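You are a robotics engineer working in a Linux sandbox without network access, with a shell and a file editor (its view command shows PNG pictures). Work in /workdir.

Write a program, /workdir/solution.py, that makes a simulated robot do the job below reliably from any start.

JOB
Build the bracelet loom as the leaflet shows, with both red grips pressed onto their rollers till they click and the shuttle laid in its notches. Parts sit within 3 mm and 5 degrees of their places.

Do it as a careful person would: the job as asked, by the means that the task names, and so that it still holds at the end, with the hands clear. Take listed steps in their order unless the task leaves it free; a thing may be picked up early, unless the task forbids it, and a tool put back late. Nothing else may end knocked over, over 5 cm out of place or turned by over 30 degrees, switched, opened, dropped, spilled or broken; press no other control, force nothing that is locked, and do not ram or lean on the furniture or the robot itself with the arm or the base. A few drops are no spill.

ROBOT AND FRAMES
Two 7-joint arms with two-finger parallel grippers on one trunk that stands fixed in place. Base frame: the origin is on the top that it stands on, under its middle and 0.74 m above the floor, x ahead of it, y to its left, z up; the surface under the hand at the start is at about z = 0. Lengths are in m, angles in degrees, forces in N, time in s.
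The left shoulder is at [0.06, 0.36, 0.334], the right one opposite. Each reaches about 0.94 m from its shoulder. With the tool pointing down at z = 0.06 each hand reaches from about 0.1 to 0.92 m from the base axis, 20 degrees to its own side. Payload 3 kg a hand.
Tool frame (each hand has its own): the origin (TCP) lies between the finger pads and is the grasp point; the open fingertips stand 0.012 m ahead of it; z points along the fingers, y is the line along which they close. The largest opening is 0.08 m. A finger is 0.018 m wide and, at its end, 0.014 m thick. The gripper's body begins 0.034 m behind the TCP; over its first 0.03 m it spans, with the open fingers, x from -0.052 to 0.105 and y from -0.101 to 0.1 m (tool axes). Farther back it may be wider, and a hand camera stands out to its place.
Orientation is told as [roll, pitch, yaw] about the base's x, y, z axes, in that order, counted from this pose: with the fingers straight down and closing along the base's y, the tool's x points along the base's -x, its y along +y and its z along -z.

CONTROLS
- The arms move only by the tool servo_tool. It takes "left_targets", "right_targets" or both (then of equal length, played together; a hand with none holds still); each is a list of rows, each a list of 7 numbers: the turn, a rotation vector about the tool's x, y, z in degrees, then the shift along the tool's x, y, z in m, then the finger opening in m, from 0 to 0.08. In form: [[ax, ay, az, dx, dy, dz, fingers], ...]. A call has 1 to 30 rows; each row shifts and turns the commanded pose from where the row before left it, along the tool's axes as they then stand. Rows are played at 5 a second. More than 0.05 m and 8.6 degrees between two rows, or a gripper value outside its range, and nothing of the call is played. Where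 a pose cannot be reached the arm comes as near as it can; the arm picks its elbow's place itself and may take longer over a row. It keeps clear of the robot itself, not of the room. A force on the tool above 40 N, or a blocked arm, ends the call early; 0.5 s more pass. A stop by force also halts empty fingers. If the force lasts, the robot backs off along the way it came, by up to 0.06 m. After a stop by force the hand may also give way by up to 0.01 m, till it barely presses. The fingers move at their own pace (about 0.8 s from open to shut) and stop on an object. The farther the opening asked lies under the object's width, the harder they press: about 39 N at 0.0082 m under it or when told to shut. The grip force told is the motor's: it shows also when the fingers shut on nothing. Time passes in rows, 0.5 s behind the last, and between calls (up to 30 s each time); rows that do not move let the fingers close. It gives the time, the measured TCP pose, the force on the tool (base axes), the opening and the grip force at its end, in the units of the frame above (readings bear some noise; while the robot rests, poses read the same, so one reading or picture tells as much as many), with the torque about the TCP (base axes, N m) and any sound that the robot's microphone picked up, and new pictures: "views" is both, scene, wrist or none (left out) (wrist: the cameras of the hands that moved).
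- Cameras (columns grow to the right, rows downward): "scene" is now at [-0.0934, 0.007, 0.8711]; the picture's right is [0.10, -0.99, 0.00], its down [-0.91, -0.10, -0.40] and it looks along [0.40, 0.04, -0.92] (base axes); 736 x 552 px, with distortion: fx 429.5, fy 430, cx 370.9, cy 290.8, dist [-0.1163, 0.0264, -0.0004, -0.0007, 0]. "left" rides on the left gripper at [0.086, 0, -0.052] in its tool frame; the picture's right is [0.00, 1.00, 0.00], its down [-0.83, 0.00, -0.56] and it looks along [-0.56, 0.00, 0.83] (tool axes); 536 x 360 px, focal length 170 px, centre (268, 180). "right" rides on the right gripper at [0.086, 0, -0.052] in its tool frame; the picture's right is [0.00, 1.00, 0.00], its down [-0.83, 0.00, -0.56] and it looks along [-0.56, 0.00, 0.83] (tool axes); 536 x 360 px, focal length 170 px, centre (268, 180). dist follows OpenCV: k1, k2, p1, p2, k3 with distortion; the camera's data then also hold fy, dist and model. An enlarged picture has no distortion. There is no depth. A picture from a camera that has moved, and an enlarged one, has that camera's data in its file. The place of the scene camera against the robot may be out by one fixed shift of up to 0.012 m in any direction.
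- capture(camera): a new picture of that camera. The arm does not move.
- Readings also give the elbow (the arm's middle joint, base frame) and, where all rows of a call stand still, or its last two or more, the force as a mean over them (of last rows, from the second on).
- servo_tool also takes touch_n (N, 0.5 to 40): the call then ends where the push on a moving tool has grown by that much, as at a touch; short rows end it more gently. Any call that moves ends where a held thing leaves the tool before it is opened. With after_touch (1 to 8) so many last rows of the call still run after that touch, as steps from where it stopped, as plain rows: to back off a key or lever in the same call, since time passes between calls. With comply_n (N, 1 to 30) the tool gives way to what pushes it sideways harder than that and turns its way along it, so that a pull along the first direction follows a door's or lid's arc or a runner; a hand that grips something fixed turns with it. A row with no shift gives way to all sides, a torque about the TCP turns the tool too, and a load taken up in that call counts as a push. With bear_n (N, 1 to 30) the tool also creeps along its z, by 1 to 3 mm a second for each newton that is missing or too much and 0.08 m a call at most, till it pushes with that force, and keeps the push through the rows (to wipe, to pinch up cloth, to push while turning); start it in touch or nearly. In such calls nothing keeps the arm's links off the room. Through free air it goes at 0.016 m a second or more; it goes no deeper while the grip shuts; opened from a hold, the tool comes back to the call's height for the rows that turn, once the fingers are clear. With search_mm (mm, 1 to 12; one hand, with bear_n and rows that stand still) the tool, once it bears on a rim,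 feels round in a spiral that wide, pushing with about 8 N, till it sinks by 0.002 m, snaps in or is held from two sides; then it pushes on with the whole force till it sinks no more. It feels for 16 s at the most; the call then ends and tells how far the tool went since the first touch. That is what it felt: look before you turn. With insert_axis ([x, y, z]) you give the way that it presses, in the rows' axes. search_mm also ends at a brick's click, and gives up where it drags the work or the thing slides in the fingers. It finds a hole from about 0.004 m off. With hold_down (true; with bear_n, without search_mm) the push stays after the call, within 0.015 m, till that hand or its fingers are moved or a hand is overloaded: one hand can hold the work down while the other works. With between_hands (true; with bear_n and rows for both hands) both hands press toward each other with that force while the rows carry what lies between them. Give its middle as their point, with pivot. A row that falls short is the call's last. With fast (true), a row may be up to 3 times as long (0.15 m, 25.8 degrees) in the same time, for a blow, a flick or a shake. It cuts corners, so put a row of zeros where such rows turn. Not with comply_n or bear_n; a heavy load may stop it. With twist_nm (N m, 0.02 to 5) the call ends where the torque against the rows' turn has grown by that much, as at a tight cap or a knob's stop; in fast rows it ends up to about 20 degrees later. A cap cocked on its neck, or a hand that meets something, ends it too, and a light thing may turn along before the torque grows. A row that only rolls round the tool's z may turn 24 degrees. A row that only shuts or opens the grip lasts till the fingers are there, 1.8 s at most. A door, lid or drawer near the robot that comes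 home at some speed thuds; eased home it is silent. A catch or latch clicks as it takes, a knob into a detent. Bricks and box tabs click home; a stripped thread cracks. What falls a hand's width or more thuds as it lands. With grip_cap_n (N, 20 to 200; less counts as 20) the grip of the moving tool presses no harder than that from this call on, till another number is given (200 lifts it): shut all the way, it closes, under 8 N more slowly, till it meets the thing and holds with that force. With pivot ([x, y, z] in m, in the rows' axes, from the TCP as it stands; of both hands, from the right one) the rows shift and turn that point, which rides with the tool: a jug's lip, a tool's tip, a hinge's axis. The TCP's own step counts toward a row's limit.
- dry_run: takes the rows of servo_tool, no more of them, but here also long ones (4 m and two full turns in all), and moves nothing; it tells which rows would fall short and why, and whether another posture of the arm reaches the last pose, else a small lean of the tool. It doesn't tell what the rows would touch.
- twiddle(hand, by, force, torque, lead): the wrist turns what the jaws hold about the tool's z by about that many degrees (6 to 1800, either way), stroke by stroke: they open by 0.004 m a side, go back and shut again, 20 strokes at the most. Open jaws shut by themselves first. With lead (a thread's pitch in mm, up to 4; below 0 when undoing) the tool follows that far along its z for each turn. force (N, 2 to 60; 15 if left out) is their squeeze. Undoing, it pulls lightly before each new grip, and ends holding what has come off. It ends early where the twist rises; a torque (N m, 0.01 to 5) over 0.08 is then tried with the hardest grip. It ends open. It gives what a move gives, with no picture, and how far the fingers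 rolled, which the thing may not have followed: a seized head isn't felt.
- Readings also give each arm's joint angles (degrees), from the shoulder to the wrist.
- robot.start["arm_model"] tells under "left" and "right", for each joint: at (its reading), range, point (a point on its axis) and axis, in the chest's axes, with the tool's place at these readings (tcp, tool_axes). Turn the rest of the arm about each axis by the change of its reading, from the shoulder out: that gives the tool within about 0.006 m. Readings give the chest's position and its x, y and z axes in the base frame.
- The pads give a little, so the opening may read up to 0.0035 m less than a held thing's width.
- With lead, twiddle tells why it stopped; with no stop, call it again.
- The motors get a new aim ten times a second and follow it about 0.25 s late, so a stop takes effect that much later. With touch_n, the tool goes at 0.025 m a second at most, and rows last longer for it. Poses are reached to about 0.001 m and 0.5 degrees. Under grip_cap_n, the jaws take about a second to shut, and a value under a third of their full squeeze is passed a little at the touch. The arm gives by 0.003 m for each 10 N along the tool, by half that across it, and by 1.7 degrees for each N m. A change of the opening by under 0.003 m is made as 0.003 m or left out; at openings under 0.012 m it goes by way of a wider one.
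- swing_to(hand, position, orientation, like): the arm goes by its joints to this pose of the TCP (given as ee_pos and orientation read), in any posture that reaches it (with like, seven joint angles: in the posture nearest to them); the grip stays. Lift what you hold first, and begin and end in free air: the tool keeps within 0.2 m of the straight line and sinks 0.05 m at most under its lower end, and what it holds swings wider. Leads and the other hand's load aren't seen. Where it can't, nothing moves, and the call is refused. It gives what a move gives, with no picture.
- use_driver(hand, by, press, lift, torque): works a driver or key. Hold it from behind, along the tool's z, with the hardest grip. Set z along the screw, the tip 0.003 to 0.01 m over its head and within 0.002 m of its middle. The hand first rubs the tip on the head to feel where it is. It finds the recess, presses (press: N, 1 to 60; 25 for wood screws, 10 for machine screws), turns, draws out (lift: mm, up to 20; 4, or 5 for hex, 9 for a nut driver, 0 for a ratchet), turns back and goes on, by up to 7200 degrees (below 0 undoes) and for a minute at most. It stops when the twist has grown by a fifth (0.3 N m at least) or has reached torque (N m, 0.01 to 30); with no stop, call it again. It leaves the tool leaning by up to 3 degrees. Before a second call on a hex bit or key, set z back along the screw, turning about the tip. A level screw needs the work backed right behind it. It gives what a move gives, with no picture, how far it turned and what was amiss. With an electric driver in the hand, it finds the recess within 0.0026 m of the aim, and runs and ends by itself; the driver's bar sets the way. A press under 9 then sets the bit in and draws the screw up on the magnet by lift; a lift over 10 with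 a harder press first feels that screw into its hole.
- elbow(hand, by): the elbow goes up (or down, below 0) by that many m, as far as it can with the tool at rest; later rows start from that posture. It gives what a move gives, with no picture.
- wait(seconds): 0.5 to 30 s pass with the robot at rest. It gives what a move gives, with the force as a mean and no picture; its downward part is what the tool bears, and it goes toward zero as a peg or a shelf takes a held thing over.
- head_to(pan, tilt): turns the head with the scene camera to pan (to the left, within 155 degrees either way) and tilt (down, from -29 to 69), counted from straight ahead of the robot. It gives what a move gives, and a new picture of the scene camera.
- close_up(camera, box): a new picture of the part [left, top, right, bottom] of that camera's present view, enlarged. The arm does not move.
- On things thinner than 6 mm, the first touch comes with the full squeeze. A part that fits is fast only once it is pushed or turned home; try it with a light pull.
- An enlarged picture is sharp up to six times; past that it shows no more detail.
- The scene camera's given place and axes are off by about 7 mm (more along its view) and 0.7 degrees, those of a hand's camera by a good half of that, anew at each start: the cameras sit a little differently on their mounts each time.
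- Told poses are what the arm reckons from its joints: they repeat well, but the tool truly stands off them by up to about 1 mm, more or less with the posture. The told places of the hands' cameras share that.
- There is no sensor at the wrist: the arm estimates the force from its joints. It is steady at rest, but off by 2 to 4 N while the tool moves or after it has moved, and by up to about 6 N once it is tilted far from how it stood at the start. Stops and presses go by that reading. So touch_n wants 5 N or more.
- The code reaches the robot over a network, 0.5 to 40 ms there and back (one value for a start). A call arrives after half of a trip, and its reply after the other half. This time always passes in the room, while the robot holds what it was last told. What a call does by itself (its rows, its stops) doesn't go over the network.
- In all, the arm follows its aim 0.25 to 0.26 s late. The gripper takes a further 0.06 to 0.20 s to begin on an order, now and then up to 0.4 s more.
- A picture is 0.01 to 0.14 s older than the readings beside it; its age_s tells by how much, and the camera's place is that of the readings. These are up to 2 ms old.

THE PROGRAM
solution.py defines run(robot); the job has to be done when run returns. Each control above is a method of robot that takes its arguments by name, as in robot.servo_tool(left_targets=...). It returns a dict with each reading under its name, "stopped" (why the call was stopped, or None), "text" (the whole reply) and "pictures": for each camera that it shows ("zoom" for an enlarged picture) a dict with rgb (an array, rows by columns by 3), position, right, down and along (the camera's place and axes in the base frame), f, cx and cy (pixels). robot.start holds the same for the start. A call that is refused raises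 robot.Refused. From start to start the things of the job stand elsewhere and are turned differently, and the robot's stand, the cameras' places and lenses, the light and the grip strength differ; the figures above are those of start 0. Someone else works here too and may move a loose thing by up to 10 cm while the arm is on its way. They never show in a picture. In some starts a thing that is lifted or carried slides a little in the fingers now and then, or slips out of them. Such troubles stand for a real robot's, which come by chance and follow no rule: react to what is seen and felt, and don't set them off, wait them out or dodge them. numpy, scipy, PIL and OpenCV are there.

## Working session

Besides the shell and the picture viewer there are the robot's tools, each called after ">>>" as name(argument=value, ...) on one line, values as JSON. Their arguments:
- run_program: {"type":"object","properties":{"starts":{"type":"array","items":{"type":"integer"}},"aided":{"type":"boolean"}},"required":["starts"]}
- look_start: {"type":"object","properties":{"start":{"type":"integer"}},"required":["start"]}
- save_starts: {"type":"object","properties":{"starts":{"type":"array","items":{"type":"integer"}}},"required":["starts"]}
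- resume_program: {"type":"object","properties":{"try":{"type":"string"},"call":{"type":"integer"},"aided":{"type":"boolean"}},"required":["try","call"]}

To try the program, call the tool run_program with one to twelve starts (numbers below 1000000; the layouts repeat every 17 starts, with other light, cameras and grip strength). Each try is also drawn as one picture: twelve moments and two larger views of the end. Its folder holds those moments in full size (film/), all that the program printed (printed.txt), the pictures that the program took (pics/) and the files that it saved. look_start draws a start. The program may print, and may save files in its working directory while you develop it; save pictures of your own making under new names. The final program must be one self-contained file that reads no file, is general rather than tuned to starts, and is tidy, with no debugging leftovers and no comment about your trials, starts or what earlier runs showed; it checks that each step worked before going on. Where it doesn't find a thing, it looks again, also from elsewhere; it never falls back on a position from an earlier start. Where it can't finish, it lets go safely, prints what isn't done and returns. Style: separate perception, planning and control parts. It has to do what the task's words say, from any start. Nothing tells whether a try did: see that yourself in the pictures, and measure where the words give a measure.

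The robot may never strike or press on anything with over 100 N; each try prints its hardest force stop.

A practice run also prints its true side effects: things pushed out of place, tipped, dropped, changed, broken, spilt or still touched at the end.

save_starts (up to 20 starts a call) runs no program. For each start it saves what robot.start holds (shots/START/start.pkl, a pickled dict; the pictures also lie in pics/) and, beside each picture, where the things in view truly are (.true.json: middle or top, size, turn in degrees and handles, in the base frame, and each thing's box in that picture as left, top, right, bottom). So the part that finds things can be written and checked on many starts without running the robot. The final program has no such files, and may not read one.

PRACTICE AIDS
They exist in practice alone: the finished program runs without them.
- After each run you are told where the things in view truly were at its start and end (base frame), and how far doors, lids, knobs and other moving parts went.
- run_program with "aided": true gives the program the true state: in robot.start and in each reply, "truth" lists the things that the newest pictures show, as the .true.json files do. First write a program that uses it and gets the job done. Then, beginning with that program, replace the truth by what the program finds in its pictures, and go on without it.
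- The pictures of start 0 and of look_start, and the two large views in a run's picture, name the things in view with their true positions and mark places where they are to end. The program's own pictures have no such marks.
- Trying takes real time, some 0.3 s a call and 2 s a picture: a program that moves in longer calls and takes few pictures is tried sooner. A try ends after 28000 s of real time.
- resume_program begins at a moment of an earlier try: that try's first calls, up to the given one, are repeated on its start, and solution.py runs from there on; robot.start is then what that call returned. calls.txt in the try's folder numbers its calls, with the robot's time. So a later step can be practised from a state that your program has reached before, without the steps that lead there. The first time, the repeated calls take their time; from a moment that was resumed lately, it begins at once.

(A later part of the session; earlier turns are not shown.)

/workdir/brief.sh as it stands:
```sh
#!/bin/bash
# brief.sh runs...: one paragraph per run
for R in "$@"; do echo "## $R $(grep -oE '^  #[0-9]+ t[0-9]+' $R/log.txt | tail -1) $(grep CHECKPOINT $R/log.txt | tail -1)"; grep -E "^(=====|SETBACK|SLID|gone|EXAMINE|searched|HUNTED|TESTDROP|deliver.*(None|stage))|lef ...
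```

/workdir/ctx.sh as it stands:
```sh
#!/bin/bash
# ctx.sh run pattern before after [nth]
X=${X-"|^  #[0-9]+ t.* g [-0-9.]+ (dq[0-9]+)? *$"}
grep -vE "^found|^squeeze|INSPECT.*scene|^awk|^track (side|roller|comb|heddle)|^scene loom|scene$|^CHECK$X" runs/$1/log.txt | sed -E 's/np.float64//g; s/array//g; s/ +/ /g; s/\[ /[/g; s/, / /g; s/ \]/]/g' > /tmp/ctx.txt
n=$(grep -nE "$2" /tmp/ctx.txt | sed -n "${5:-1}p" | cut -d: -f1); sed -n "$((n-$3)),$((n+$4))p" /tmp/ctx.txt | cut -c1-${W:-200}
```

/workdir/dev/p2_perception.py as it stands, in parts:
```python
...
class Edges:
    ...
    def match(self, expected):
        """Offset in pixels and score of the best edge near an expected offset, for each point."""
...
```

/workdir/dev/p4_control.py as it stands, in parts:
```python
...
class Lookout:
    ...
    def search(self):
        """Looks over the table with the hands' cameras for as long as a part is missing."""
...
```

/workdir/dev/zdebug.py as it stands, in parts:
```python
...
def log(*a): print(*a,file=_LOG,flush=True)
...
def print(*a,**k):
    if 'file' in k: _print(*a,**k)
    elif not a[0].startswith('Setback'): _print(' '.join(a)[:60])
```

>>> run_program(starts=[102,103,104,105,106,107,108,109], aided=true)

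```text
start 102: the program ran to its end; ended at 1427 s after 919 calls; force stops 1, the hardest at 42 N; side effects: none; picture: runs/041_start102/film.png
truly, at the start (base frame, m): loom base middle [0.225, 0.032, 0.011], turned 176.0 degrees; loom side middle [0.391, 0.31, 0.04], turned -69.0 degrees; warp roller middle [0.326, -0.308, 0.013], turned -105.0 degrees; warp comb middle [0.323, -0.193, 0.022], turned -78.0 degrees; loom side middle [0.451, 0.333, 0.04], turned -69.0 degrees; warp roller middle [0.369, -0.399, 0.013], turned -98.0 degrees; warp comb middle [0.372, -0.183, 0.022], turned -78.0 degrees; heddle middle [0.426, -0.171, 0.042], turned -78.0 degrees; shuttle middle [0.075, 0.21, 0.009], turned -38.0 degrees; roller grip middle [0.247, -0.089, 0.011], turned -89.0 degrees; roller grip middle [0.149, -0.113, 0.011], turned 160.0 degrees; leaflet middle [0.634, 0.05, 0.133], turned -90.0 degrees; parts rest middle [0.421, 0.321, 0.014], turned -69.0 degrees; parts rest middle [0.374, -0.182, 0.009], turned -78.0 degrees
truly, at the end (base frame, m): loom base middle [0.263, 0.02, 0.011], turned 158.0 degrees; loom side middle [0.28, 0.062, 0.044], turned 158.0 degrees; warp roller middle [0.362, -0.013, 0.057], turned 158.0 degrees; warp comb middle [0.323, -0.004, 0.074], turned -112.0 degrees; loom side middle [0.246, -0.022, 0.044], turned 158.0 degrees; warp roller middle [0.168, 0.066, 0.057], turned 157.0 degrees; warp comb middle [0.203, 0.045, 0.074], turned 68.0 degrees; heddle middle [0.279, 0.014, 0.066], turned -112.0 degrees; shuttle middle [0.24, 0.03, 0.074], turned -112.0 degrees; roller grip middle [0.19, 0.119, 0.057], turned -23.0 degrees; roller grip middle [0.383, 0.04, 0.057], turned 158.0 degrees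; parts rest middle [0.417, 0.319, 0.014], turned -69.0 degrees
The loom is built.

start 103: the program ran to its end; ended at 871 s after 607 calls; force stops 0; side effects: none; picture: runs/041_start103/film.png
truly, at the start (base frame, m): loom base middle [0.346, -0.077, 0.011], turned -94.0 degrees; loom side middle [0.421, 0.219, 0.04], turned -94.0 degrees; warp roller middle [0.302, -0.42, 0.013], turned -82.0 degrees; warp comb middle [0.342, -0.301, 0.022], turned -92.0 degrees; loom side middle [0.486, 0.215, 0.04], turned -94.0 degrees; warp roller middle [0.507, -0.443, 0.013], turned -97.0 degrees; warp comb middle [0.392, -0.303, 0.022], turned -92.0 degrees; heddle middle [0.447, -0.305, 0.042], turned -92.0 degrees; shuttle middle [0.206, 0.253, 0.009], turned 84.0 degrees; roller grip middle [0.419, -0.524, 0.011], turned -82.0 degrees; roller grip middle [0.223, -0.103, 0.011], turned 77.0 degrees; leaflet middle [0.614, -0.157, 0.133], turned -87.0 degrees; parts rest middle [0.453, 0.217, 0.014], turned -94.0 degrees; parts rest middle [0.394, -0.303, 0.009], turned -92.0 degrees
truly, at the end (base frame, m): loom base middle [0.346, -0.078, 0.011], turned -94.0 degrees; loom side middle [0.302, -0.075, 0.044], turned 86.0 degrees; warp roller middle [0.361, 0.026, 0.057], turned 86.0 degrees; warp comb middle [0.343, -0.143, 0.074], turned -4.0 degrees; loom side middle [0.392, -0.081, 0.044], turned 86.0 degrees; warp roller middle [0.347, -0.183, 0.057], turned 86.0 degrees; warp comb middle [0.351, -0.013, 0.074], turned -4.0 degrees; heddle middle [0.347, -0.096, 0.066], turned 176.0 degrees; shuttle middle [0.35, -0.053, 0.074], turned 176.0 degrees; roller grip middle [0.403, -0.186, 0.057], turned 86.0 degrees; roller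 grip middle [0.417, 0.023, 0.057], turned 86.0 degrees; parts rest middle [0.394, -0.303, 0.009], turned -92.0 degrees
The loom is built.

start 104: the program ran to its end; ended at 772 s after 559 calls; force stops 0; side effects: none; picture: runs/041_start104/film.png
truly, at the start (base frame, m): loom base middle [0.31, 0.144, 0.011], turned 173.0 degrees; loom side middle [0.413, 0.439, 0.04], turned -100.0 degrees; warp roller middle [0.273, -0.238, 0.013], turned -91.0 degrees; warp comb middle [0.38, -0.12, 0.022], turned -99.0 degrees; loom side middle [0.477, 0.429, 0.04], turned -100.0 degrees; warp roller middle [0.411, -0.299, 0.013], turned -114.0 degrees; warp comb middle [0.43, -0.128, 0.022], turned -99.0 degrees; heddle middle [0.484, -0.137, 0.042], turned -99.0 degrees; shuttle middle [0.263, 0.34, 0.009], turned 38.0 degrees; roller grip middle [0.197, -0.045, 0.011], turned 17.0 degrees; roller grip middle [0.319, 0.018, 0.011], turned -21.0 degrees; leaflet middle [0.634, 0.15, 0.133], turned -90.0 degrees; parts rest middle [0.445, 0.434, 0.014], turned -100.0 degrees; parts rest middle [0.432, -0.128, 0.009], turned -99.0 degrees
truly, at the end (base frame, m): loom base middle [0.31, 0.144, 0.011], turned 173.0 degrees; loom side middle [0.305, 0.099, 0.044], turned -7.0 degrees; warp roller middle [0.413, 0.124, 0.057], turned -7.0 degrees; warp comb middle [0.374, 0.136, 0.074], turned -97.0 degrees; loom side middle [0.316, 0.189, 0.044], turned -7.0 degrees; warp roller middle [0.206, 0.15, 0.057], turned -7.0 degrees; warp comb middle [0.246, 0.153, 0.074], turned -97.0 degrees; heddle middle [0.292, 0.147, 0.066], turned -97.0 degrees; shuttle middle [0.335, 0.142, 0.074], turned 83.0 degrees; roller grip middle [0.199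, 0.094, 0.057], turned 173.0 degrees; roller grip middle [0.406, 0.068, 0.057], turned 173.0 degrees; parts rest middle [0.445, 0.434, 0.014], turned -100.0 degrees
The loom is built.

start 105: the program ran to its end; ended at 771 s after 562 calls; force stops 0; side effects: none; picture: runs/041_start105/film.png
truly, at the start (base frame, m): loom base middle [0.233, 0.06, 0.011], turned 76.0 degrees; loom side middle [0.418, 0.403, 0.04], turned -100.0 degrees; warp roller middle [0.413, -0.329, 0.013], turned -80.0 degrees; warp comb middle [0.322, -0.223, 0.022], turned -86.0 degrees; loom side middle [0.483, 0.392, 0.04], turned -100.0 degrees; warp roller middle [0.301, -0.42, 0.013], turned -70.0 degrees; warp comb middle [0.372, -0.219, 0.022], turned -86.0 degrees; heddle middle [0.427, -0.216, 0.042], turned -86.0 degrees; shuttle middle [0.243, 0.286, 0.009], turned 146.0 degrees; roller grip middle [0.414, -0.086, 0.011], turned 111.0 degrees; roller grip middle [0.341, -0.499, 0.011], turned -50.0 degrees; leaflet middle [0.634, 0.05, 0.133], turned -90.0 degrees; parts rest middle [0.375, -0.219, 0.009], turned -86.0 degrees; parts rest middle [0.45, 0.397, 0.014], turned -100.0 degrees
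truly, at the end (base frame, m): loom base middle [0.233, 0.06, 0.011], turned 76.0 degrees; loom side middle [0.277, 0.049, 0.044], turned 76.0 degrees; warp roller middle [0.215, -0.044, 0.057], turned 76.0 degrees; warp comb middle [0.218, -0.003, 0.074], turned 166.0 degrees; loom side middle [0.19, 0.072, 0.044], turned 76.0 degrees; warp roller middle [0.266, 0.16, 0.057], turned 76.0 degrees; warp comb middle [0.249, 0.124, 0.074], turned -14.0 degrees; heddle middle [0.229, 0.043, 0.066], turned -14.0 degrees; shuttle middle [0.239, 0.085, 0.074], turned 166.0 degrees; roller grip middle [0.27, -0.058, 0.057], turned -104.0 degrees; roller grip middle [0.32, 0.146, 0.057], turned 76.0 degrees; parts rest middle [0.451, 0.397, 0.014], turned -100.0 degrees
The loom is built.

start 106: the program ran to its end; ended at 1028 s after 722 calls; force stops 0; side effects: none; picture: runs/041_start106/film.png
truly, at the start (base frame, m): loom base middle [0.211, -0.138, 0.011], turned -173.0 degrees; loom side middle [0.341, 0.204, 0.04], turned -90.0 degrees; warp roller middle [0.38, -0.419, 0.013], turned -95.0 degrees; warp comb middle [0.33, -0.312, 0.022], turned -97.0 degrees; loom side middle [0.406, 0.204, 0.04], turned -90.0 degrees; warp roller middle [0.309, -0.503, 0.013], turned -123.0 degrees; warp comb middle [0.379, -0.318, 0.022], turned -97.0 degrees; heddle middle [0.434, -0.324, 0.042], turned -97.0 degrees; shuttle middle [0.159, 0.071, 0.009], turned -119.0 degrees; roller grip middle [0.398, -0.086, 0.011], turned 97.0 degrees; roller grip middle [0.24, -0.291, 0.011], turned -142.0 degrees; leaflet middle [0.58, -0.026, 0.133], turned -89.0 degrees; parts rest middle [0.382, -0.318, 0.009], turned -97.0 degrees; parts rest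 middle [0.374, 0.204, 0.014], turned -90.0 degrees
truly, at the end (base frame, m): loom base middle [0.244, -0.117, 0.011], turned -153.0 degrees; loom side middle [0.264, -0.157, 0.044], turned 27.0 degrees; warp roller middle [0.341, -0.077, 0.057], turned 27.0 degrees; warp comb middle [0.302, -0.087, 0.074], turned 117.0 degrees; loom side middle [0.224, -0.077, 0.044], turned 27.0 degrees; warp roller middle [0.154, -0.171, 0.057], turned 27.0 degrees; warp comb middle [0.186, -0.146, 0.074], turned 117.0 degrees; heddle middle [0.229, -0.125, 0.066], turned 117.0 degrees; shuttle middle [0.267, -0.106, 0.074], turned -63.0 degrees; roller grip middle [0.179, -0.222, 0.057], turned 27.0 degrees; roller grip middle [0.366, -0.127, 0.057], turned 27.0 degrees; parts rest middle [0.382, -0.318, 0.009], turned -97.0 degrees
The loom is built.

start 107: the program ran to its end; ended at 817 s after 583 calls; force stops 0; side effects: none; picture: runs/041_start107/film.png
truly, at the start (base frame, m): loom base middle [0.369, 0.035, 0.011], turned -78.0 degrees; loom side middle [0.41, 0.343, 0.04], turned -97.0 degrees; warp roller middle [0.421, -0.325, 0.013], turned -87.0 degrees; warp comb middle [0.368, -0.221, 0.022], turned -86.0 degrees; loom side middle [0.475, 0.335, 0.04], turned -97.0 degrees; warp roller middle [0.405, -0.421, 0.013], turned -86.0 degrees; warp comb middle [0.418, -0.218, 0.022], turned -86.0 degrees; heddle middle [0.472, -0.214, 0.042], turned -86.0 degrees; shuttle middle [0.189, 0.043, 0.009], turned 32.0 degrees; roller grip middle [0.167, -0.203, 0.011], turned -143.0 degrees; roller grip middle [0.212, -0.312, 0.011], turned -16.0 degrees; leaflet middle [0.626, 0.046, 0.133], turned -89.0 degrees; parts rest middle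 [0.443, 0.339, 0.014], turned -97.0 degrees; parts rest middle [0.42, -0.218, 0.009], turned -86.0 degrees
truly, at the end (base frame, m): loom base middle [0.371, 0.036, 0.011], turned -79.0 degrees; loom side middle [0.326, 0.027, 0.044], turned -79.0 degrees; warp roller middle [0.343, 0.137, 0.057], turned -79.0 degrees; warp comb middle [0.383, -0.028, 0.074], turned -169.0 degrees; loom side middle [0.415, 0.044, 0.044], turned -79.0 degrees; warp roller middle [0.383, -0.068, 0.057], turned -79.0 degrees; warp comb middle [0.358, 0.1, 0.074], turned -169.0 degrees; heddle middle [0.367, 0.054, 0.066], turned -169.0 degrees; shuttle middle [0.375, 0.012, 0.074], turned -169.0 degrees; roller grip middle [0.288, 0.127, 0.057], turned 101.0 degrees; roller grip middle [0.328, -0.079, 0.057], turned -79.0 degrees; parts rest middle [0.443, 0.339, 0.014], turned -97.0 degrees
The loom is built.

start 108: the program ran to its end; ended at 943 s after 619 calls; force stops 0; side effects: none; picture: runs/041_start108/film.png
truly, at the start (base frame, m): loom base middle [0.261, 0.014, 0.011], turned 10.0 degrees; loom side middle [0.365, 0.332, 0.04], turned -81.0 degrees; warp roller middle [0.39, -0.317, 0.013], turned -74.0 degrees; warp comb middle [0.349, -0.197, 0.022], turned -88.0 degrees; loom side middle [0.429, 0.343, 0.04], turned -81.0 degrees; warp roller middle [0.338, -0.408, 0.013], turned -66.0 degrees; warp comb middle [0.399, -0.194, 0.022], turned -88.0 degrees; heddle middle [0.454, -0.192, 0.042], turned -88.0 degrees; shuttle middle [0.165, 0.231, 0.009], turned -114.0 degrees; roller grip middle [0.171, -0.12, 0.011], turned 16.0 degrees; roller grip middle [0.264, -0.195, 0.011], turned 121.0 degrees; leaflet middle [0.607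, 0.112, 0.133], turned -95.0 degrees; parts rest middle [0.397, 0.338, 0.014], turned -81.0 degrees; parts rest middle [0.402, -0.194, 0.009], turned -88.0 degrees
truly, at the end (base frame, m): loom base middle [0.303, 0.01, 0.011], turned -12.0 degrees; loom side middle [0.294, -0.034, 0.044], turned 168.0 degrees; warp roller middle [0.201, 0.039, 0.057], turned 169.0 degrees; warp comb middle [0.239, 0.023, 0.074], turned -102.0 degrees; loom side middle [0.312, 0.055, 0.044], turned 168.0 degrees; warp roller middle [0.407, -0.003, 0.057], turned 169.0 degrees; warp comb middle [0.366, -0.002, 0.074], turned -101.0 degrees; heddle middle [0.32, 0.007, 0.066], turned -101.0 degrees; shuttle middle [0.279, 0.016, 0.074], turned 79.0 degrees; roller grip middle [0.418, 0.052, 0.057], turned -11.0 degrees; roller grip middle [0.213, 0.094, 0.057], turned -11.0 degrees; parts rest middle [0.397, 0.338, 0.014], turned -81.0 degrees
The loom is built.

start 109: the program ran to its end; ended at 903 s after 634 calls; force stops 0; side effects: none; picture: runs/041_start109/film.png
truly, at the start (base frame, m): loom base middle [0.296, 0.09, 0.011], turned -83.0 degrees; loom side middle [0.372, 0.388, 0.04], turned -70.0 degrees; warp roller middle [0.318, -0.333, 0.013], turned -96.0 degrees; warp comb middle [0.39, -0.209, 0.022], turned -113.0 degrees; loom side middle [0.433, 0.411, 0.04], turned -70.0 degrees; warp roller middle [0.368, -0.382, 0.013], turned -90.0 degrees; warp comb middle [0.436, -0.228, 0.022], turned -113.0 degrees; heddle middle [0.486, -0.25, 0.042], turned -113.0 degrees; shuttle middle [0.219, 0.328, 0.009], turned 178.0 degrees; roller grip middle [0.442, -0.029, 0.011], turned 6.0 degrees; roller grip middle [0.251, -0.469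, 0.011], turned 146.0 degrees; leaflet middle [0.615, 0.062, 0.133], turned -88.0 degrees; parts rest middle [0.438, -0.229, 0.009], turned -113.0 degrees; parts rest middle [0.403, 0.4, 0.014], turned -70.0 degrees
truly, at the end (base frame, m): loom base middle [0.296, 0.09, 0.011], turned -83.0 degrees; loom side middle [0.34, 0.096, 0.044], turned 97.0 degrees; warp roller middle [0.316, -0.014, 0.057], turned 97.0 degrees; warp comb middle [0.303, 0.025, 0.074], turned -173.0 degrees; loom side middle [0.251, 0.085, 0.044], turned 97.0 degrees; warp roller middle [0.289, 0.195, 0.057], turned 98.0 degrees; warp comb middle [0.287, 0.154, 0.074], turned 7.0 degrees; heddle middle [0.298, 0.072, 0.066], turned -173.0 degrees; shuttle middle [0.291, 0.115, 0.074], turned -172.0 degrees; roller grip middle [0.345, 0.203, 0.057], turned -82.0 degrees; roller grip middle [0.372, -0.007, 0.057], turned -83.0 degrees; parts rest middle [0.402, 0.399, 0.014], turned -70.0 degrees
The loom is built.
```

```bash
cd /workdir; ./brief.sh runs/041_*
```

```text
## runs/041_start102   #919 t1427 CHECKPOINT 905 cpu 444
! forced ;clear shuttle R True;stage;SLID;! shuttle has slid in the fingers or its place has moved ;letgo;HUNTED shuttle 4 0.77 [ 0.1 -0.1 0.4] z0.009 tilt0;clear shuttle R True;stage;back side L 0.2;front side L 0.7;slide;L roller L 0.6;R roller R 3.1;L grip L 6.7 lean 35;SLID;! grip has slid in the fingers or its place has moved ;stage;DROP#355;HUNTED grip 4 0.66 [-0.3 0.5 0.5] z0.011 tilt180;L grip L 6.2 lean 45;squeeze L grip 0.9;R grip R 19.8 lean 15;stage;EXAMINE L roller 0.85 [ 1.55 0.04 0.31 -12.02 -0.15 0.38];R grip R 11.1 lean 55;stage;R grip R 2.3 lean 15;squeeze R grip 3.4;EXAMINE L roller 0.85 [ 0.9 -0.06 -0.24 2.15 -0.21 0.32];L comb L 2.2;searched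 -0.48;R comb R 2.3;heddle R 0.2;shuttle R 1.7;searched 1.89;EXAMINE shuttle 0.86 [-3.31 0.83 1.1 -2.16 0.57 0.3 ];! shuttle is not in its seat ;shuttle L 2.1 lean 2;! L arm was stopped: stopped (L hand): the force on the tool passed its limit at;SLID;letgo;HUNTED shuttle 4 0.85 [ 0.3 0.5 -1.5] z0.01 tilt45;drag shuttle L 0.3 [ 18. -18. 0.];HUNTED shuttle 4 0.73 [-0.4 -0.3 0.4] z0.009 tilt0;shuttle L 2.6;
## runs/041_start103   #607 t871 CHECKPOINT 593 cpu 179
2x ! forced ;back side L 0.6;front side L 0.6;L roller R 0.7;R roller R 3.2 lean 15;L grip R 10.1 lean 55;stage;L grip R 0.6;squeeze L grip 1.1;R grip R 15.1 lean 35;stage;R grip L 1.2;squeeze R grip 1.2;L comb L 2.3;R comb R 2.4;heddle R 0.1;searched -0.08;shuttle R 3.8;
## runs/041_start104   #559 t772 CHECKPOINT 545 cpu 162
2x ! forced ;front side L 0.1;back side L 0.7 lean 15;L roller R 0.4;R roller L 0.4;R grip L 6.5 lean 35;squeeze R grip 0.6;L grip L 6.6 lean 45;squeeze L grip 2.4;R comb R 2.0;EXAMINE R roller 0.86 [ 0.58 0.16 -0.47 14.17 -0.13 0. ];L comb R 2.3;heddle R 0.3;shuttle R 2.5;
## runs/041_start105   #562 t770 CHECKPOINT 548 cpu 167
! forced ;front side L 0.2;back side L 1.7 lean 15;L roller R 1.7;R roller R 3.7 lean 15;R grip R 5.8 lean 45;squeeze R grip 1.8;L grip R 5.8 lean 45;squeeze L grip 1.9;L comb L 2.2;R comb R 2.4;EXAMINE R roller 0.86 [ 0.91 -0.23 -0.32 12.37 0.29 -0.15];heddle R 0.2;shuttle R 3.5;
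## runs/041_start106   #722 t1028 CHECKPOINT 708 cpu 264
3x ! forced ;clear grip L True;stage;back side L 0.3;front side L 0.9 lean 15;3x slide;R roller R 1.0;L roller R 11.3 lean 15;stage;L roller L 3.9 lean 15;R grip R 9.0 lean 35;SLID;squeeze R grip 1.0;L grip L 15.8 lean 55;stage;L grip L 6.8 lean 15;squeeze L grip 3.3;L comb L 2.4;! R hand was stopped: out of reach ;L comb L 3.6;! R hand was stopped: out of reach ;heddle L 1.1 lean 15;shuttle R 2.9;
## runs/041_start107   #583 t816 CHECKPOINT 569 cpu 192
! forced ;back side L 0.1;front side L 0.1;R roller R 0.2;L roller R 0.9;R grip L 6.9 lean 35;squeeze R grip 1.2;L grip R 8.7 lean 45;! L grip does not go in ;squeeze L grip 1.0;R comb R 2.0;L comb L 2.4;heddle R 0.2;shuttle R 1.9;
## runs/041_start108   #619 t942 CHECKPOINT 605 cpu 343
! forced ;front side L 0.2;back side L 1.3 lean 15;slide;R roller R 0.8;L roller R 2.3 lean 15;L grip L 6.7 lean 45;squeeze L grip 0.8;R grip R 7.0 lean 35;! grip is not where it was ;HUNTED grip 4 0.81 [-0.2 -0.1 0.5] z0.011 tilt0;R grip R 6.7 lean 45;squeeze R grip 1.7;L comb R 2.1;R comb L 2.1;heddle L 0.4;drag shuttle R 1.4 [ 92. -40. 0.];HUNTED shuttle 4 0.78 [ 0.1 -1.3 0.4] z0.009 tilt0;shuttle R 1.6;
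## runs/041_start109   #634 t903 CHECKPOINT 620 cpu 195
HUNTED grip 2 0.64 [-0.2 -0.1 0.5] z0.011 tilt0;back side L 0.7;front side L 1.3 lean 15;L roller L 1.0;R roller R 2.0 lean 15;L grip R 6.2 lean 55;squeeze L grip 1.2;R grip L 9.7;stage;R grip L 5.8 lean 45;squeeze R grip 1.4;L comb R 1.9;R comb R 2.3;heddle R 0.2;shuttle R 3.9;2x SLID;! shuttle has slid in the fingers or its place has moved ;stage;DROP#556;HUNTED shuttle 4 0.77 [-0.2 0.2 0.4] z0.009 tilt0;shuttle R 1.6;
```

```bash
cd /workdir && X="" W=210 ./ctx.sh 041_start102 "===== shuttle right 1.7" 0 110 1 | grep -vE "^loom|view|^scene seats" | cut -c1-210
```

```text
===== shuttle right 1.7 lean 0
 #724 t1075.1 servo_tool right 2 [0.4181 -0.436 0.414] [0.0 0.1 32.9] F [-0.7 0.7 -0.3] M [-0.09 0.13 0.12] g 0.0474 
 #725 t1078.6 swing_to right 0 [0.3467 0.0583 0.1936] [-4.8 -3.4 7.4] F [0.7 -0.7 -1.2] M [0.13 0.25 0.14] g 0.0474 dq1 
 #726 t1080.1 swing_to right 0 [0.2798 0.2199 0.0883] [0.0 0.1 0.2] F [1.9 -0.2 1.3] M [-0.03 0.31 0.03] g 0.0474 dq1 
confirm shuttle 0.81 [0.49 -0.71 0. 0. 0. 0.8]
 #729 t1082.5 servo_tool right 4 [0.28 0.2195 0.0535] [0.0 0.2 0.7] F [0.6 1.5 1.4] M [-0.24 0.21 0.17] g 0.0474 
confirm shuttle 0.8 [0.07 0.61 0. 0. 0. -0.91]
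 #731 t1083.7 servo_tool right 3 [0.2807 0.2198 0.0517] [0.0 0.2 0.2] F [-1.5 -1.0 0.8] M [0.06 0.0 0.13] g 0.0474 
 #732 t1085.5 servo_tool right 2 {'touch_n': 7} [0.2806 0.2201 0.0184] [0.0 0.2 0.2] F [1.1 0.8 0.6] M [-0.08 0.31 0.14] g 0.0474 
 #733 t1086.6 servo_tool right 3 [0.2807 0.22 0.0185] [0.0 0.2 0.2] F [1.1 0.8 0.6] M [-0.08 0.31 0.14] g 0.0474 
 #734 t1087.9 servo_tool right 2 [0.2807 0.22 0.0184] [0.0 0.2 0.1] F [0.3 0.1 0.7] M [0.0 0.17 0.08] g 0.0235 
 #735 t1088.8 servo_tool right 2 [0.2807 0.22 0.0184] [0.0 0.2 0.1] F [0.5 0.1 0.8] M [-0.01 0.18 0.09] g 0.0235 
 #736 t1090.1 servo_tool right 1 {'touch_n': 14} [0.2806 0.2195 0.0388] [0.0 0.2 0.1] F [1.0 1.4 -0.9] M [-0.18 0.16 0.04] g 0.0235 
 #737 t1091.7 servo_tool right 5 [0.2801 0.2189 0.0883] [0.0 0.2 0.1] F [2.1 2.8 -1.1] M [-0.35 0.4 0.09] g 0.0235 
track shuttle (0.8 ([0.45 -0.87 1.11 0.02 -0.8  -0.11])) (0.77 ([0.23 0.74 1.14 10.49 -1.47 -0.05])) (0.77 ([0.27 0.5  1.28 9.24 -1.58 -0.01]))
deliver shuttle right (0.9 'lean' 1 '')
 #739 t1094.6 swing_to right 0 [0.2637 0.1435 0.1556] [-0.3 0.8 28.2] F [0.8 2.1 1.0] M [-0.32 0.38 0.04] g 0.0235 dq1 
 #740 t1096.4 swing_to right 0 [0.2387 0.0296 0.1548] [-0.1 1.1 68.0] F [2.3 0.7 0.0] M [-0.04 0.38 0.1] g 0.0231 dq8 
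 #741 t1099.4 swing_to left 0 [0.3786 0.1094 0.2348] [0.2 -35.0 -150.1] F [-0.2 0.2 -0.1] M [0.05 -0.09 -0.25] g 0.0801 dq2 
track shuttle (0.7 ([0.11 -0.84 0.26 0.03 0.63 0.33])) (0.8 ([0.04 0.33 0.36 6.19 -0.1  0.07])) (0.79 ([0.06 0.32 0.36 6.19 -0.1  0.08]))
 #745 t1104.6 servo_tool right 2 {'touch_n': 10.5} [0.2385 0.0294 0.1023] [0.0 -0.3 68.5] F [0.0 3.1 -0.6] M [-0.44 0.19 0.2] g 0.0231 
 #746 t1105.7 servo_tool right 3 [0.2385 0.0293 0.1024] [0.0 -0.3 68.5] F [0.1 3.1 -0.6] M [-0.45 0.2 0.2] g 0.0231 
track shuttle (0.7 ([-0.29 -0.76 0.32 0.04 0.7  0.43])) (0.78 ([-0.19 0.6  0.42 6.73 -0.01 0.02])) (0.78 ([-0.18 0.6  0.42 6.75 -0.01 0.02]))
 #749 t1108.2 servo_tool right 1 {'touch_n': 10.5} [0.2384 0.0291 0.0936] [0.2 -0.6 68.5] F [1.8 0.6 1.1] M [-0.16 0.38 0.28] g 0.0231 
 #750 t1109.3 servo_tool right 3 [0.2385 0.0289 0.0936] [0.2 -0.6 68.5] F [1.8 0.5 1.1] M [-0.15 0.38 0.29] g 0.0231 
track shuttle (0.68 ([0.17 -0.74 0.3  0.03 0.59 0.35])) (0.78 ([0.11 0.67 0.51 6.47 -0.04 0.])) (0.77 ([0.12 0.67 0.51 6.48 -0.04 0.]))
 #753 t1112.0 servo_tool right 3 [0.2395 0.0288 0.0924] [0.2 -0.6 68.5] F [1.0 0.2 1.6] M [-0.17 0.28 0.28] g 0.0231 
 #754 t1113.8 servo_tool right 7 {'touch_n': 7} [0.2395 0.0288 0.0859] [0.2 -0.5 68.5] F [1.6 0.5 1.5] M [-0.13 0.41 0.19] g 0.0231 STOP stopped in row 7 (right hand): touch 
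felt 2.69 [0.08 -0.33 -2.69 -0.15 -0.1 0.16]
 #755 t1131.0 servo_tool right 2 {'bear_n': 10 'search_mm': 3 'insert_axis': [0.00872653549837406 -0.003490518501913795 0.9999558309539395]} [0.2396 0.027 0.0851] [0.6 -1.0 68.4] F [0.9 -0.5 9.7] M [-0.12 0.31 
searched 1.89 [1.72 -1.08 -1.9 -0.55 -0.6 0.26]
 #756 t1132.2 servo_tool right 3 {'touch_n': 7} [0.2393 0.0266 0.0846] [0.6 -1.0 67.9] F [-0.1 0.6 -0.3] M [-0.09 0.22 0.27] g 0.0233 STOP stopped in row 3 (right hand): touch 
felt 1.39 [2.21 -0.95 -1.41 -0.54 -0.6 0.76]
 #757 t1133.3 servo_tool right 2 [0.2382 0.0266 0.0846] [0.6 -1.0 67.9] F [0.1 0.2 0.2] M [-0.11 0.27 0.3] g 0.0313 
 #758 t1134.8 servo_tool right 5 [0.2387 0.0255 0.155] [0.6 -1.0 67.9] F [0.6 0.0 -1.2] M [-0.06 0.29 -0.09] g 0.0313 
track shuttle (0.84 ([-3.57 0.86 1.32 -0.97 -0.12 -0.01])) (0.82 ([-3.77 0.92 1.27 -1.58 -0.29 -0.26])) (0.8 ([-4.04 0.91 1.27 -1.51 -0.43 -0.35]))
INSPECT shuttle ['right' 'left'] 0.84 [-3.57 0.86 1.32 -0.97 -0.12 -0.01]
 #762 t1140.8 swing_to right 0 [0.4187 -0.4367 0.4138] [-0.1 0.0 32.9] F [0.5 -1.1 1.8] M [0.06 0.15 -0.01] g 0.0313 dq1 
 #763 t1142.1 swing_to left 0 [0.2638 0.0292 0.2471] [0.0 0.0 179.8] F [-1.0 -0.7 0.5] M [0.13 -0.19 -0.23] g 0.0801 dq1 
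 #766 t1148.9 swing_to left 0 [0.2226 0.0177 0.2467] [0.0 -0.1 29.9] F [0.5 0.4 -0.1] M [-0.02 0.07 -0.03] g 0.0801 dq1 
 #769 t1153.8 swing_to left 0 [0.4182 0.4363 0.4132] [-0.2 -0.2 -32.8] F [-0.4 -1.4 -0.7] M [0.23 -0.13 0.01] g 0.0801 dq1 
 #770 t1156.3 swing_to right 0 [0.2644 0.0288 0.2467] [0.1 0.0 -179.9] F [0.2 0.4 0.3] M [-0.02 0.23 0.08] g 0.0313 dq3 
 #773 t1160.9 swing_to right 0 [0.231 0.0098 0.2464] [0.1 -0.1 59.9] F [1.5 0.3 0.6] M [-0.03 0.21 0.01] g 0.0313 dq0 
 #776 t1164.1 swing_to right 0 [0.4183 -0.4365 0.4133] [0.1 0.0 33.2] F [-0.5 -1.1 1.2] M [0.11 0.16 0.12] g 0.0313 dq1 
track shuttle (0.86 ([-3.31 0.83 1.1  -2.16 0.57 0.3]))
EXAMINE shuttle 0.86 [-3.31 0.83 1.1 -2.16 0.57 0.3]
SETBACK the shuttle is not in its seat 
===== shuttle left 2.1 lean 2
 #780 t1170.8 servo_tool left 2 [0.4186 0.4358 0.414] [-0.1 -0.1 -32.8] F [0.5 0.0 -1.8] M [-0.03 0.0 0.01] g 0.0343 
 #781 t1173.1 swing_to left 0 [0.235 0.0286 0.1535] [2.2 -0.8 -111.8] F [1.0 0.9 -0.3] M [-0.11 0.03 -0.22] g 0.0343 dq1 
confirm shuttle 0.83 [-1.26 -0.28 -0.02 0. 0.02 -0.44]
 #784 t1175.5 servo_tool left 4 [0.2358 0.027 0.1192] [2.0 -0.8 -112.3] F [-0.1 -0.1 1.4] M [0.02 -0.11 -0.11] g 0.0343 
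confirm shuttle 0.88 [-0.67 0.94 0.03 -0. -0.01 0.37]
 #786 t1176.8 servo_tool left 3 [0.235 0.027 0.1171] [2.1 -0.8 -111.8] F [0.2 -0.6 2.1] M [0.13 -0.01 -0.07] g 0.0343 
 #787 t1178.6 servo_tool left 2 {'touch_n': 7} [0.2358 0.0262 0.0841] [2.0 -0.8 -111.8] F [-0.4 -1.3 1.0] M [0.06 -0.05 -0.14] g 0.0343 
 #788 t1179.7 servo_tool left 3 [0.2358 0.0264 0.0842] [2.0 -0.8 -111.8] F [-0.4 -1.3 0.9] M [0.06 -0.04 -0.13] g 0.0343 
 #789 t1180.8 servo_tool left 2 [0.2367 0.0258 0.0843] [2.1 -0.8 -111.8] F [1.8 -3.0 0.8] M [0.13 -0.17 -0.12] g 0.0235 
 #790 t1181.7 servo_tool left 2 [0.2367 0.0258 0.0843] [2.1 -0.8 -111.8] F [1.8 -3.0 0.9] M [0.13 -0.17 -0.13] g 0.0235 
 #791 t1183.0 servo_tool left 1 {'touch_n': 14} [0.2355 0.0265 0.1039] [2.1 -0.8 -111.8] F [0.2 -0.4 -0.4] M [0.03 0.01 -0.16] g 0.0235 
 #792 t1184.5 servo_tool left 5 [0.2333 0.0274 0.1543] [2.0 -0.7 -111.8] F [0.3 1.8 -1.1] M [-0.35 -0.02 -0.16] g 0.0235 
track shuttle (0.86 ([0.42 -1.47 0.11 0.01 0.01 -0.01]))
deliver shuttle left (2.0 'lean' 0 '')
 #794 t1187.2 servo_tool right 2 [0.4187 -0.4359 0.4137] [0.1 0.1 32.8] F [0.7 -1.4 1.9] M [0.08 0.3 0.05] g 0.0796 
 #795 t1189.6 swing_to left 0 [0.3239 0.0149 0.274] [-11.3 3.8 -149.3] F [-0.9 -1.4 -2.1] M [0.08 -0.07 -0.18] g 0.0226 dq0 
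 #796 swing_to REFUSED swing_to was refused: it found no way there; nothing moved
 #797 t1194.5 servo_tool left 22 [0.2864 0.0214 0.1943] [-6.9 -19.7 136.1] F [0.4 -2.0 -2.8] M [0.29 0.11 -0.23] g 0.0226 
 #798 t1196.3 swing_to left 0 [0.2882 0.0353 0.1218] [-4.4 -11.9 105.9] F [0.0 0.5 0.1] M [-0.09 0.11 -0.22] g 0.0223 dq36 STOP stopped (left hand): the force on the tool passed its limit at 42 N (the readings 
SETBACK the left arm was stopped: stopped (left hand): the force on the tool passed its limit at 42 N (the readings are from after the stop); the commanded pose is now the measured one 
 #799 wait {'stops so far': '1 the hardest at 42 N'}
 #800 t1199.3 servo_tool left 2 {'touch_n': 14} [0.2877 0.0362 0.1606] [-4.4 -11.8 106.0] F [0.2 -2.8 -2.8] M [0.39 0.09 -0.1] g 0.0223 {'stops so far': '1 the hardest at 42 N'}
 #801 t1203.7 swing_to left 0 [0.4191 0.4364 0.4134] [0.3 0.0 -33.1] F [-1.4 -2.9 -1.4] M [0.31 -0.21 -0.17] g 0.0223 dq1 {'stops so far': '1 the hardest at 42 N'}
track shuttle (0.37 ([-1.23 -1.95 -2.16 0.02 0.36 -0.17])) (0.64 ([-3.25 -0.23 1.06 13.27 7.92 -0.63])) (0.64 ([-3.2  0.01 0.97 14.85 7.84 -0.63]))
SLID
deliver shuttle left None
 #805 t1209.3 swing_to left 0 [0.3182 0.0639 0.299] [-4.6 7.6 -147.3] F [-0.1 0.4 -0.4] M [-0.05 0.14 -0.1] g 0.0223 dq2 {'stops so far': '1 the hardest at 42 N'}
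 #806 t1211.2 swing_to left 0 [0.1801 -0.1401 0.156] [0.1 0.0 134.9] F [0.4 0.3 1.4] M [0.09 -0.01 -0.16] g 0.0216 dq0 {'stops so far': '1 the hardest at 42 N'}
 #807 t1217.7 servo_tool left 30 {'touch_n': 7} [0.1802 -0.1397 0.0665] [0.1 0.0 135.0] F [-0.2 -1.3 -0.5] M [0.14 -0.08 -0.1] g 0.0216 {'stops so far': '1 the hardest at 42 N'}
 #808 t1221.6 servo_tool left 22 {'touch_n': 7} [0.1801 -0.1402 0.0224] [0.1 -0.1 135.0] F [-1.2 -1.3 -1.0] M [0.02 -0.21 -0.21] g 0.019 STOP stopped in row 17 (left hand): touch {'stops so far': '1 the hardest
 #809 t1223.2 servo_tool left 2 [0.1801 -0.1401 0.0222] [0.1 -0.1 135.0] F [-1.2 -1.2 -1.2] M [0.02 -0.2 -0.21] g 0.0801 {'stops so far': '1 the hardest at 42 N'}
 #810 t1224.7 servo_tool left 5 [0.1798 -0.1396 0.0924] [0.1 0.0 135.0] F [-0.6 -0.8 -1.1] M [0.11 -0.09 -0.1] g 0.0801 {'stops so far': '1 the hardest at 42 N'}
 #811 t1226.3 swing_to left 0 [0.2771 -0.0177 0.1968] [-5.8 4.5 173.4] F [-0.3 -1.8 -2.3] M [0.25 -0.12 -0.11] g 0.0801 dq3 {'stops so far': '1 the hardest at 42 N'}
 #812 t1228.9 swing_to left 0 [0.4186 0.4362 0.4138] [-0.1 0.1 -32.8] F [-0.1 -0.5 -1.1] M [0.12 -0.09 -0.16] g 0.0801 dq1 {'stops so far': '1 the hardest at 42 N'}
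 #815 t1232.4 swing_to left 0 [0.2854 -0.0132 0.286] [0.2 5.1 -126.3] F [-0.5 -0.7 -0.5] M [0.15 -0.16 -0.22] g 0.0801 dq0 {'stops so far': '1 the hardest at 42 N'}
 #816 t1233.7 swing_to left 0 [0.1901 -0.1317 0.2037] [0.0 -0.1 -150.0] F [-1.2 -0.8 0.1] M [0.0 -0.08 -0.14] g 0.0801 dq2 {'stops so far': '1 the hardest at 42 N'}
 #817 wait {'stops so far': '1 the hardest at 42 N'}
```

```bash
cd /workdir && cat > dev/t_shut.py <<'EOF'
import glob,re,sys
for f in sorted(sum((glob.glob(f'runs/{p}*/log.txt') for p in sys.argv[1:]),[])):
    L=open(f).read().split('\n'); 
    for i,l in enumerate(L):
        m=re.match(r'===== (clear )?shuttle (left|right)',l)
        if not m: continue
        h=m[2]; gs=[]; z=None; ex=[]
        for k in L[i+1:]:
            if k.startswith(('=====','CHECKPOINT')): break
            r=re.search(r't[\d.]+ \w+ '+h+r' .*?\[([-\d.]+), ([-\d.]+), ([-\d.]+)\] \[.* g ([-\d.]+)',k)
            if r and float(r[4])<.026:
                z=z or float(r[3]); g=round(float(r[4])*1e4)
                if not gs or gs[-1]!=g: gs.append(g)
            if k.startswith(('felt','searched')): ex.append(' '.join(k.split()[:2]))
            if k.startswith(('SLID','TESTDROP')): ex.append(k[:4])
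            if k.startswith('INSPECT shuttle'): ex.append(re.sub(' +',' ',k[k.rindex('['):]))
        if z and 'TEST' not in ex: print(f[5:-8],'C' if m[1] else ' ',z,gs,*ex)
EOF
python dev/t_shut.py 02 030 034 041
```

```text
021_start5   0.0189 [235] felt 0.73 [-0.23 -0.19 0.73 0.06 -0. -0.33] 0.87
025_start0   0.019 [234] felt 0.92 [-0.05 -0.29 1.29 -0.16 -0.09 1.03] [ 0.48 -0.12 0.41 0.76 0.35 0.9 ]
025_start14   0.0186 [222] felt 1.32 [ 0.16 -0.55 0.7 0.98 0.07 0.04] [ 0.65 -0.39 0.37 -0.07 -0.31 -0.25]
025_start6   0.0187 [236] felt 1.22 [-0.29 -0.71 1.42 0.05 -0.02 0.77] [ 0.1 -0.64 0.58 0.46 0.29 0.72]
025_start8   0.0184 [235] felt 1.11 [-0.06 0.51 1.17 0.79 -0.46 0.01] [ 1.19 0.44 0.18 -1.5 0.63 -0.26]
026_start1   0.0154 [222, 218, 0]
026_start1   0.0156 [222] SLID
026_start11   0.0153 [222] felt 1.02 [ 0.14 -0.15 0.86 0.42 -0.37 0.47]
026_start15   0.0183 [233] felt 0.99 [0.05 0.02 1.37 1.11 0.08 0.36]
026_start2   0.0186 [235] felt 1.38 [-0.09 -0.01 1.19 1.56 0.09 0.14]
026_start3   0.0188 [235] felt 0.94 [ 0.06 -0.55 1.17 1.11 0.22 -0.31]
026_start5   0.0186 [235, 0]
026_start5   0.0189 [235] felt 1.37 [ 0.41 0.53 1.11 -0.03 0.28 0.41]
026_start7   0.0187 [235, 232, 128]
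026_start7   0.0155 [223] felt 1.32 [ 0.14 -0.57 1. -0.98 0.22 0.41]
027_start16   0.0185 [238] felt 1.74 [-0.81 0.65 1.14 0.01 -0.18 -0.41]
028_start10   0.0188 [218]
028_start10   0.0191 [234, 0]
028_start11   0.0157 [222] felt 1.16 [ 0.16 0.3 0.93 0.79 -0.38 0.65]
028_start4   0.0183 [235, 228, 226, 224] felt 4.36 searched 4.16 felt 4.36 searched 4.26
028_start4   0.0849 [221] felt 1.31 [-0.7 0.04 0.85 1.01 -0.14 0.28]
034_start34   0.0183 [236, 0]
034_start34   0.0185 [236] felt 1.21 [-0.24 0.7 1.2 0.38 -0.12 0.5 ]
034_start37   0.0184 [237] felt 1.67 [-0.02 0.17 0.96 0.65 0.28 -0.6 ]
034_start40   0.0283 [237, 234] felt 0.71 [ 0.33 0.78 1.07 0.82 0.11 -0.21]
034_start47   0.0185 [234] felt 0.68 [ 0.43 0.74 1.24 0.99 -0.02 0.38]
034_start48   0.0186 [222, 219]
034_start48   0.0185 [234] felt 1.36 [ 0.29 0.13 1.18 1.32 0.23 -0.42]
041_start102 C 0.0187 [219] SLID
041_start102 C 0.0159 [235]
041_start102   0.0184 [235, 231, 233] felt 2.69 searched 1.89 felt 1.39 [-3.57 0.86 1.32 -0.97 -0.12 -0.01]
041_start102   0.0843 [235, 226, 223]
041_start102   0.0186 [235] felt 1.05 [-0.24 -0.14 1.48 -0.49 -0.15 -0.44]
041_start103   0.0161 [222] felt 0.92 [ 1.92 0.11 0.76 0.88 0.09 -0.13]
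041_start104   0.0188 [234] felt 0.75 [-0.86 0.73 1.11 1.73 -0.02 0.54]
041_start105   0.019 [235] felt 1.4 [-0.48 0.08 1.27 1. -0.2 0. ]
041_start106   0.0186 [236] felt 0.79 [ 0.21 0.81 1.26 1.01 -0.18 0.2 ]
041_start107   0.0187 [234] felt 1.11 [ 0.28 -0.45 1.19 0.91 0.05 -0.76]
041_start108   0.0182 [234] felt 0.75 [ 0.33 -0.73 1.25 -1.1 0.09 0.5 ]
041_start109   0.0158 [221] SLID SLID
041_start109   0.0188 [235] felt 1.25 [-0.61 0.69 1.22 0.88 0.27 0.2 ]
```

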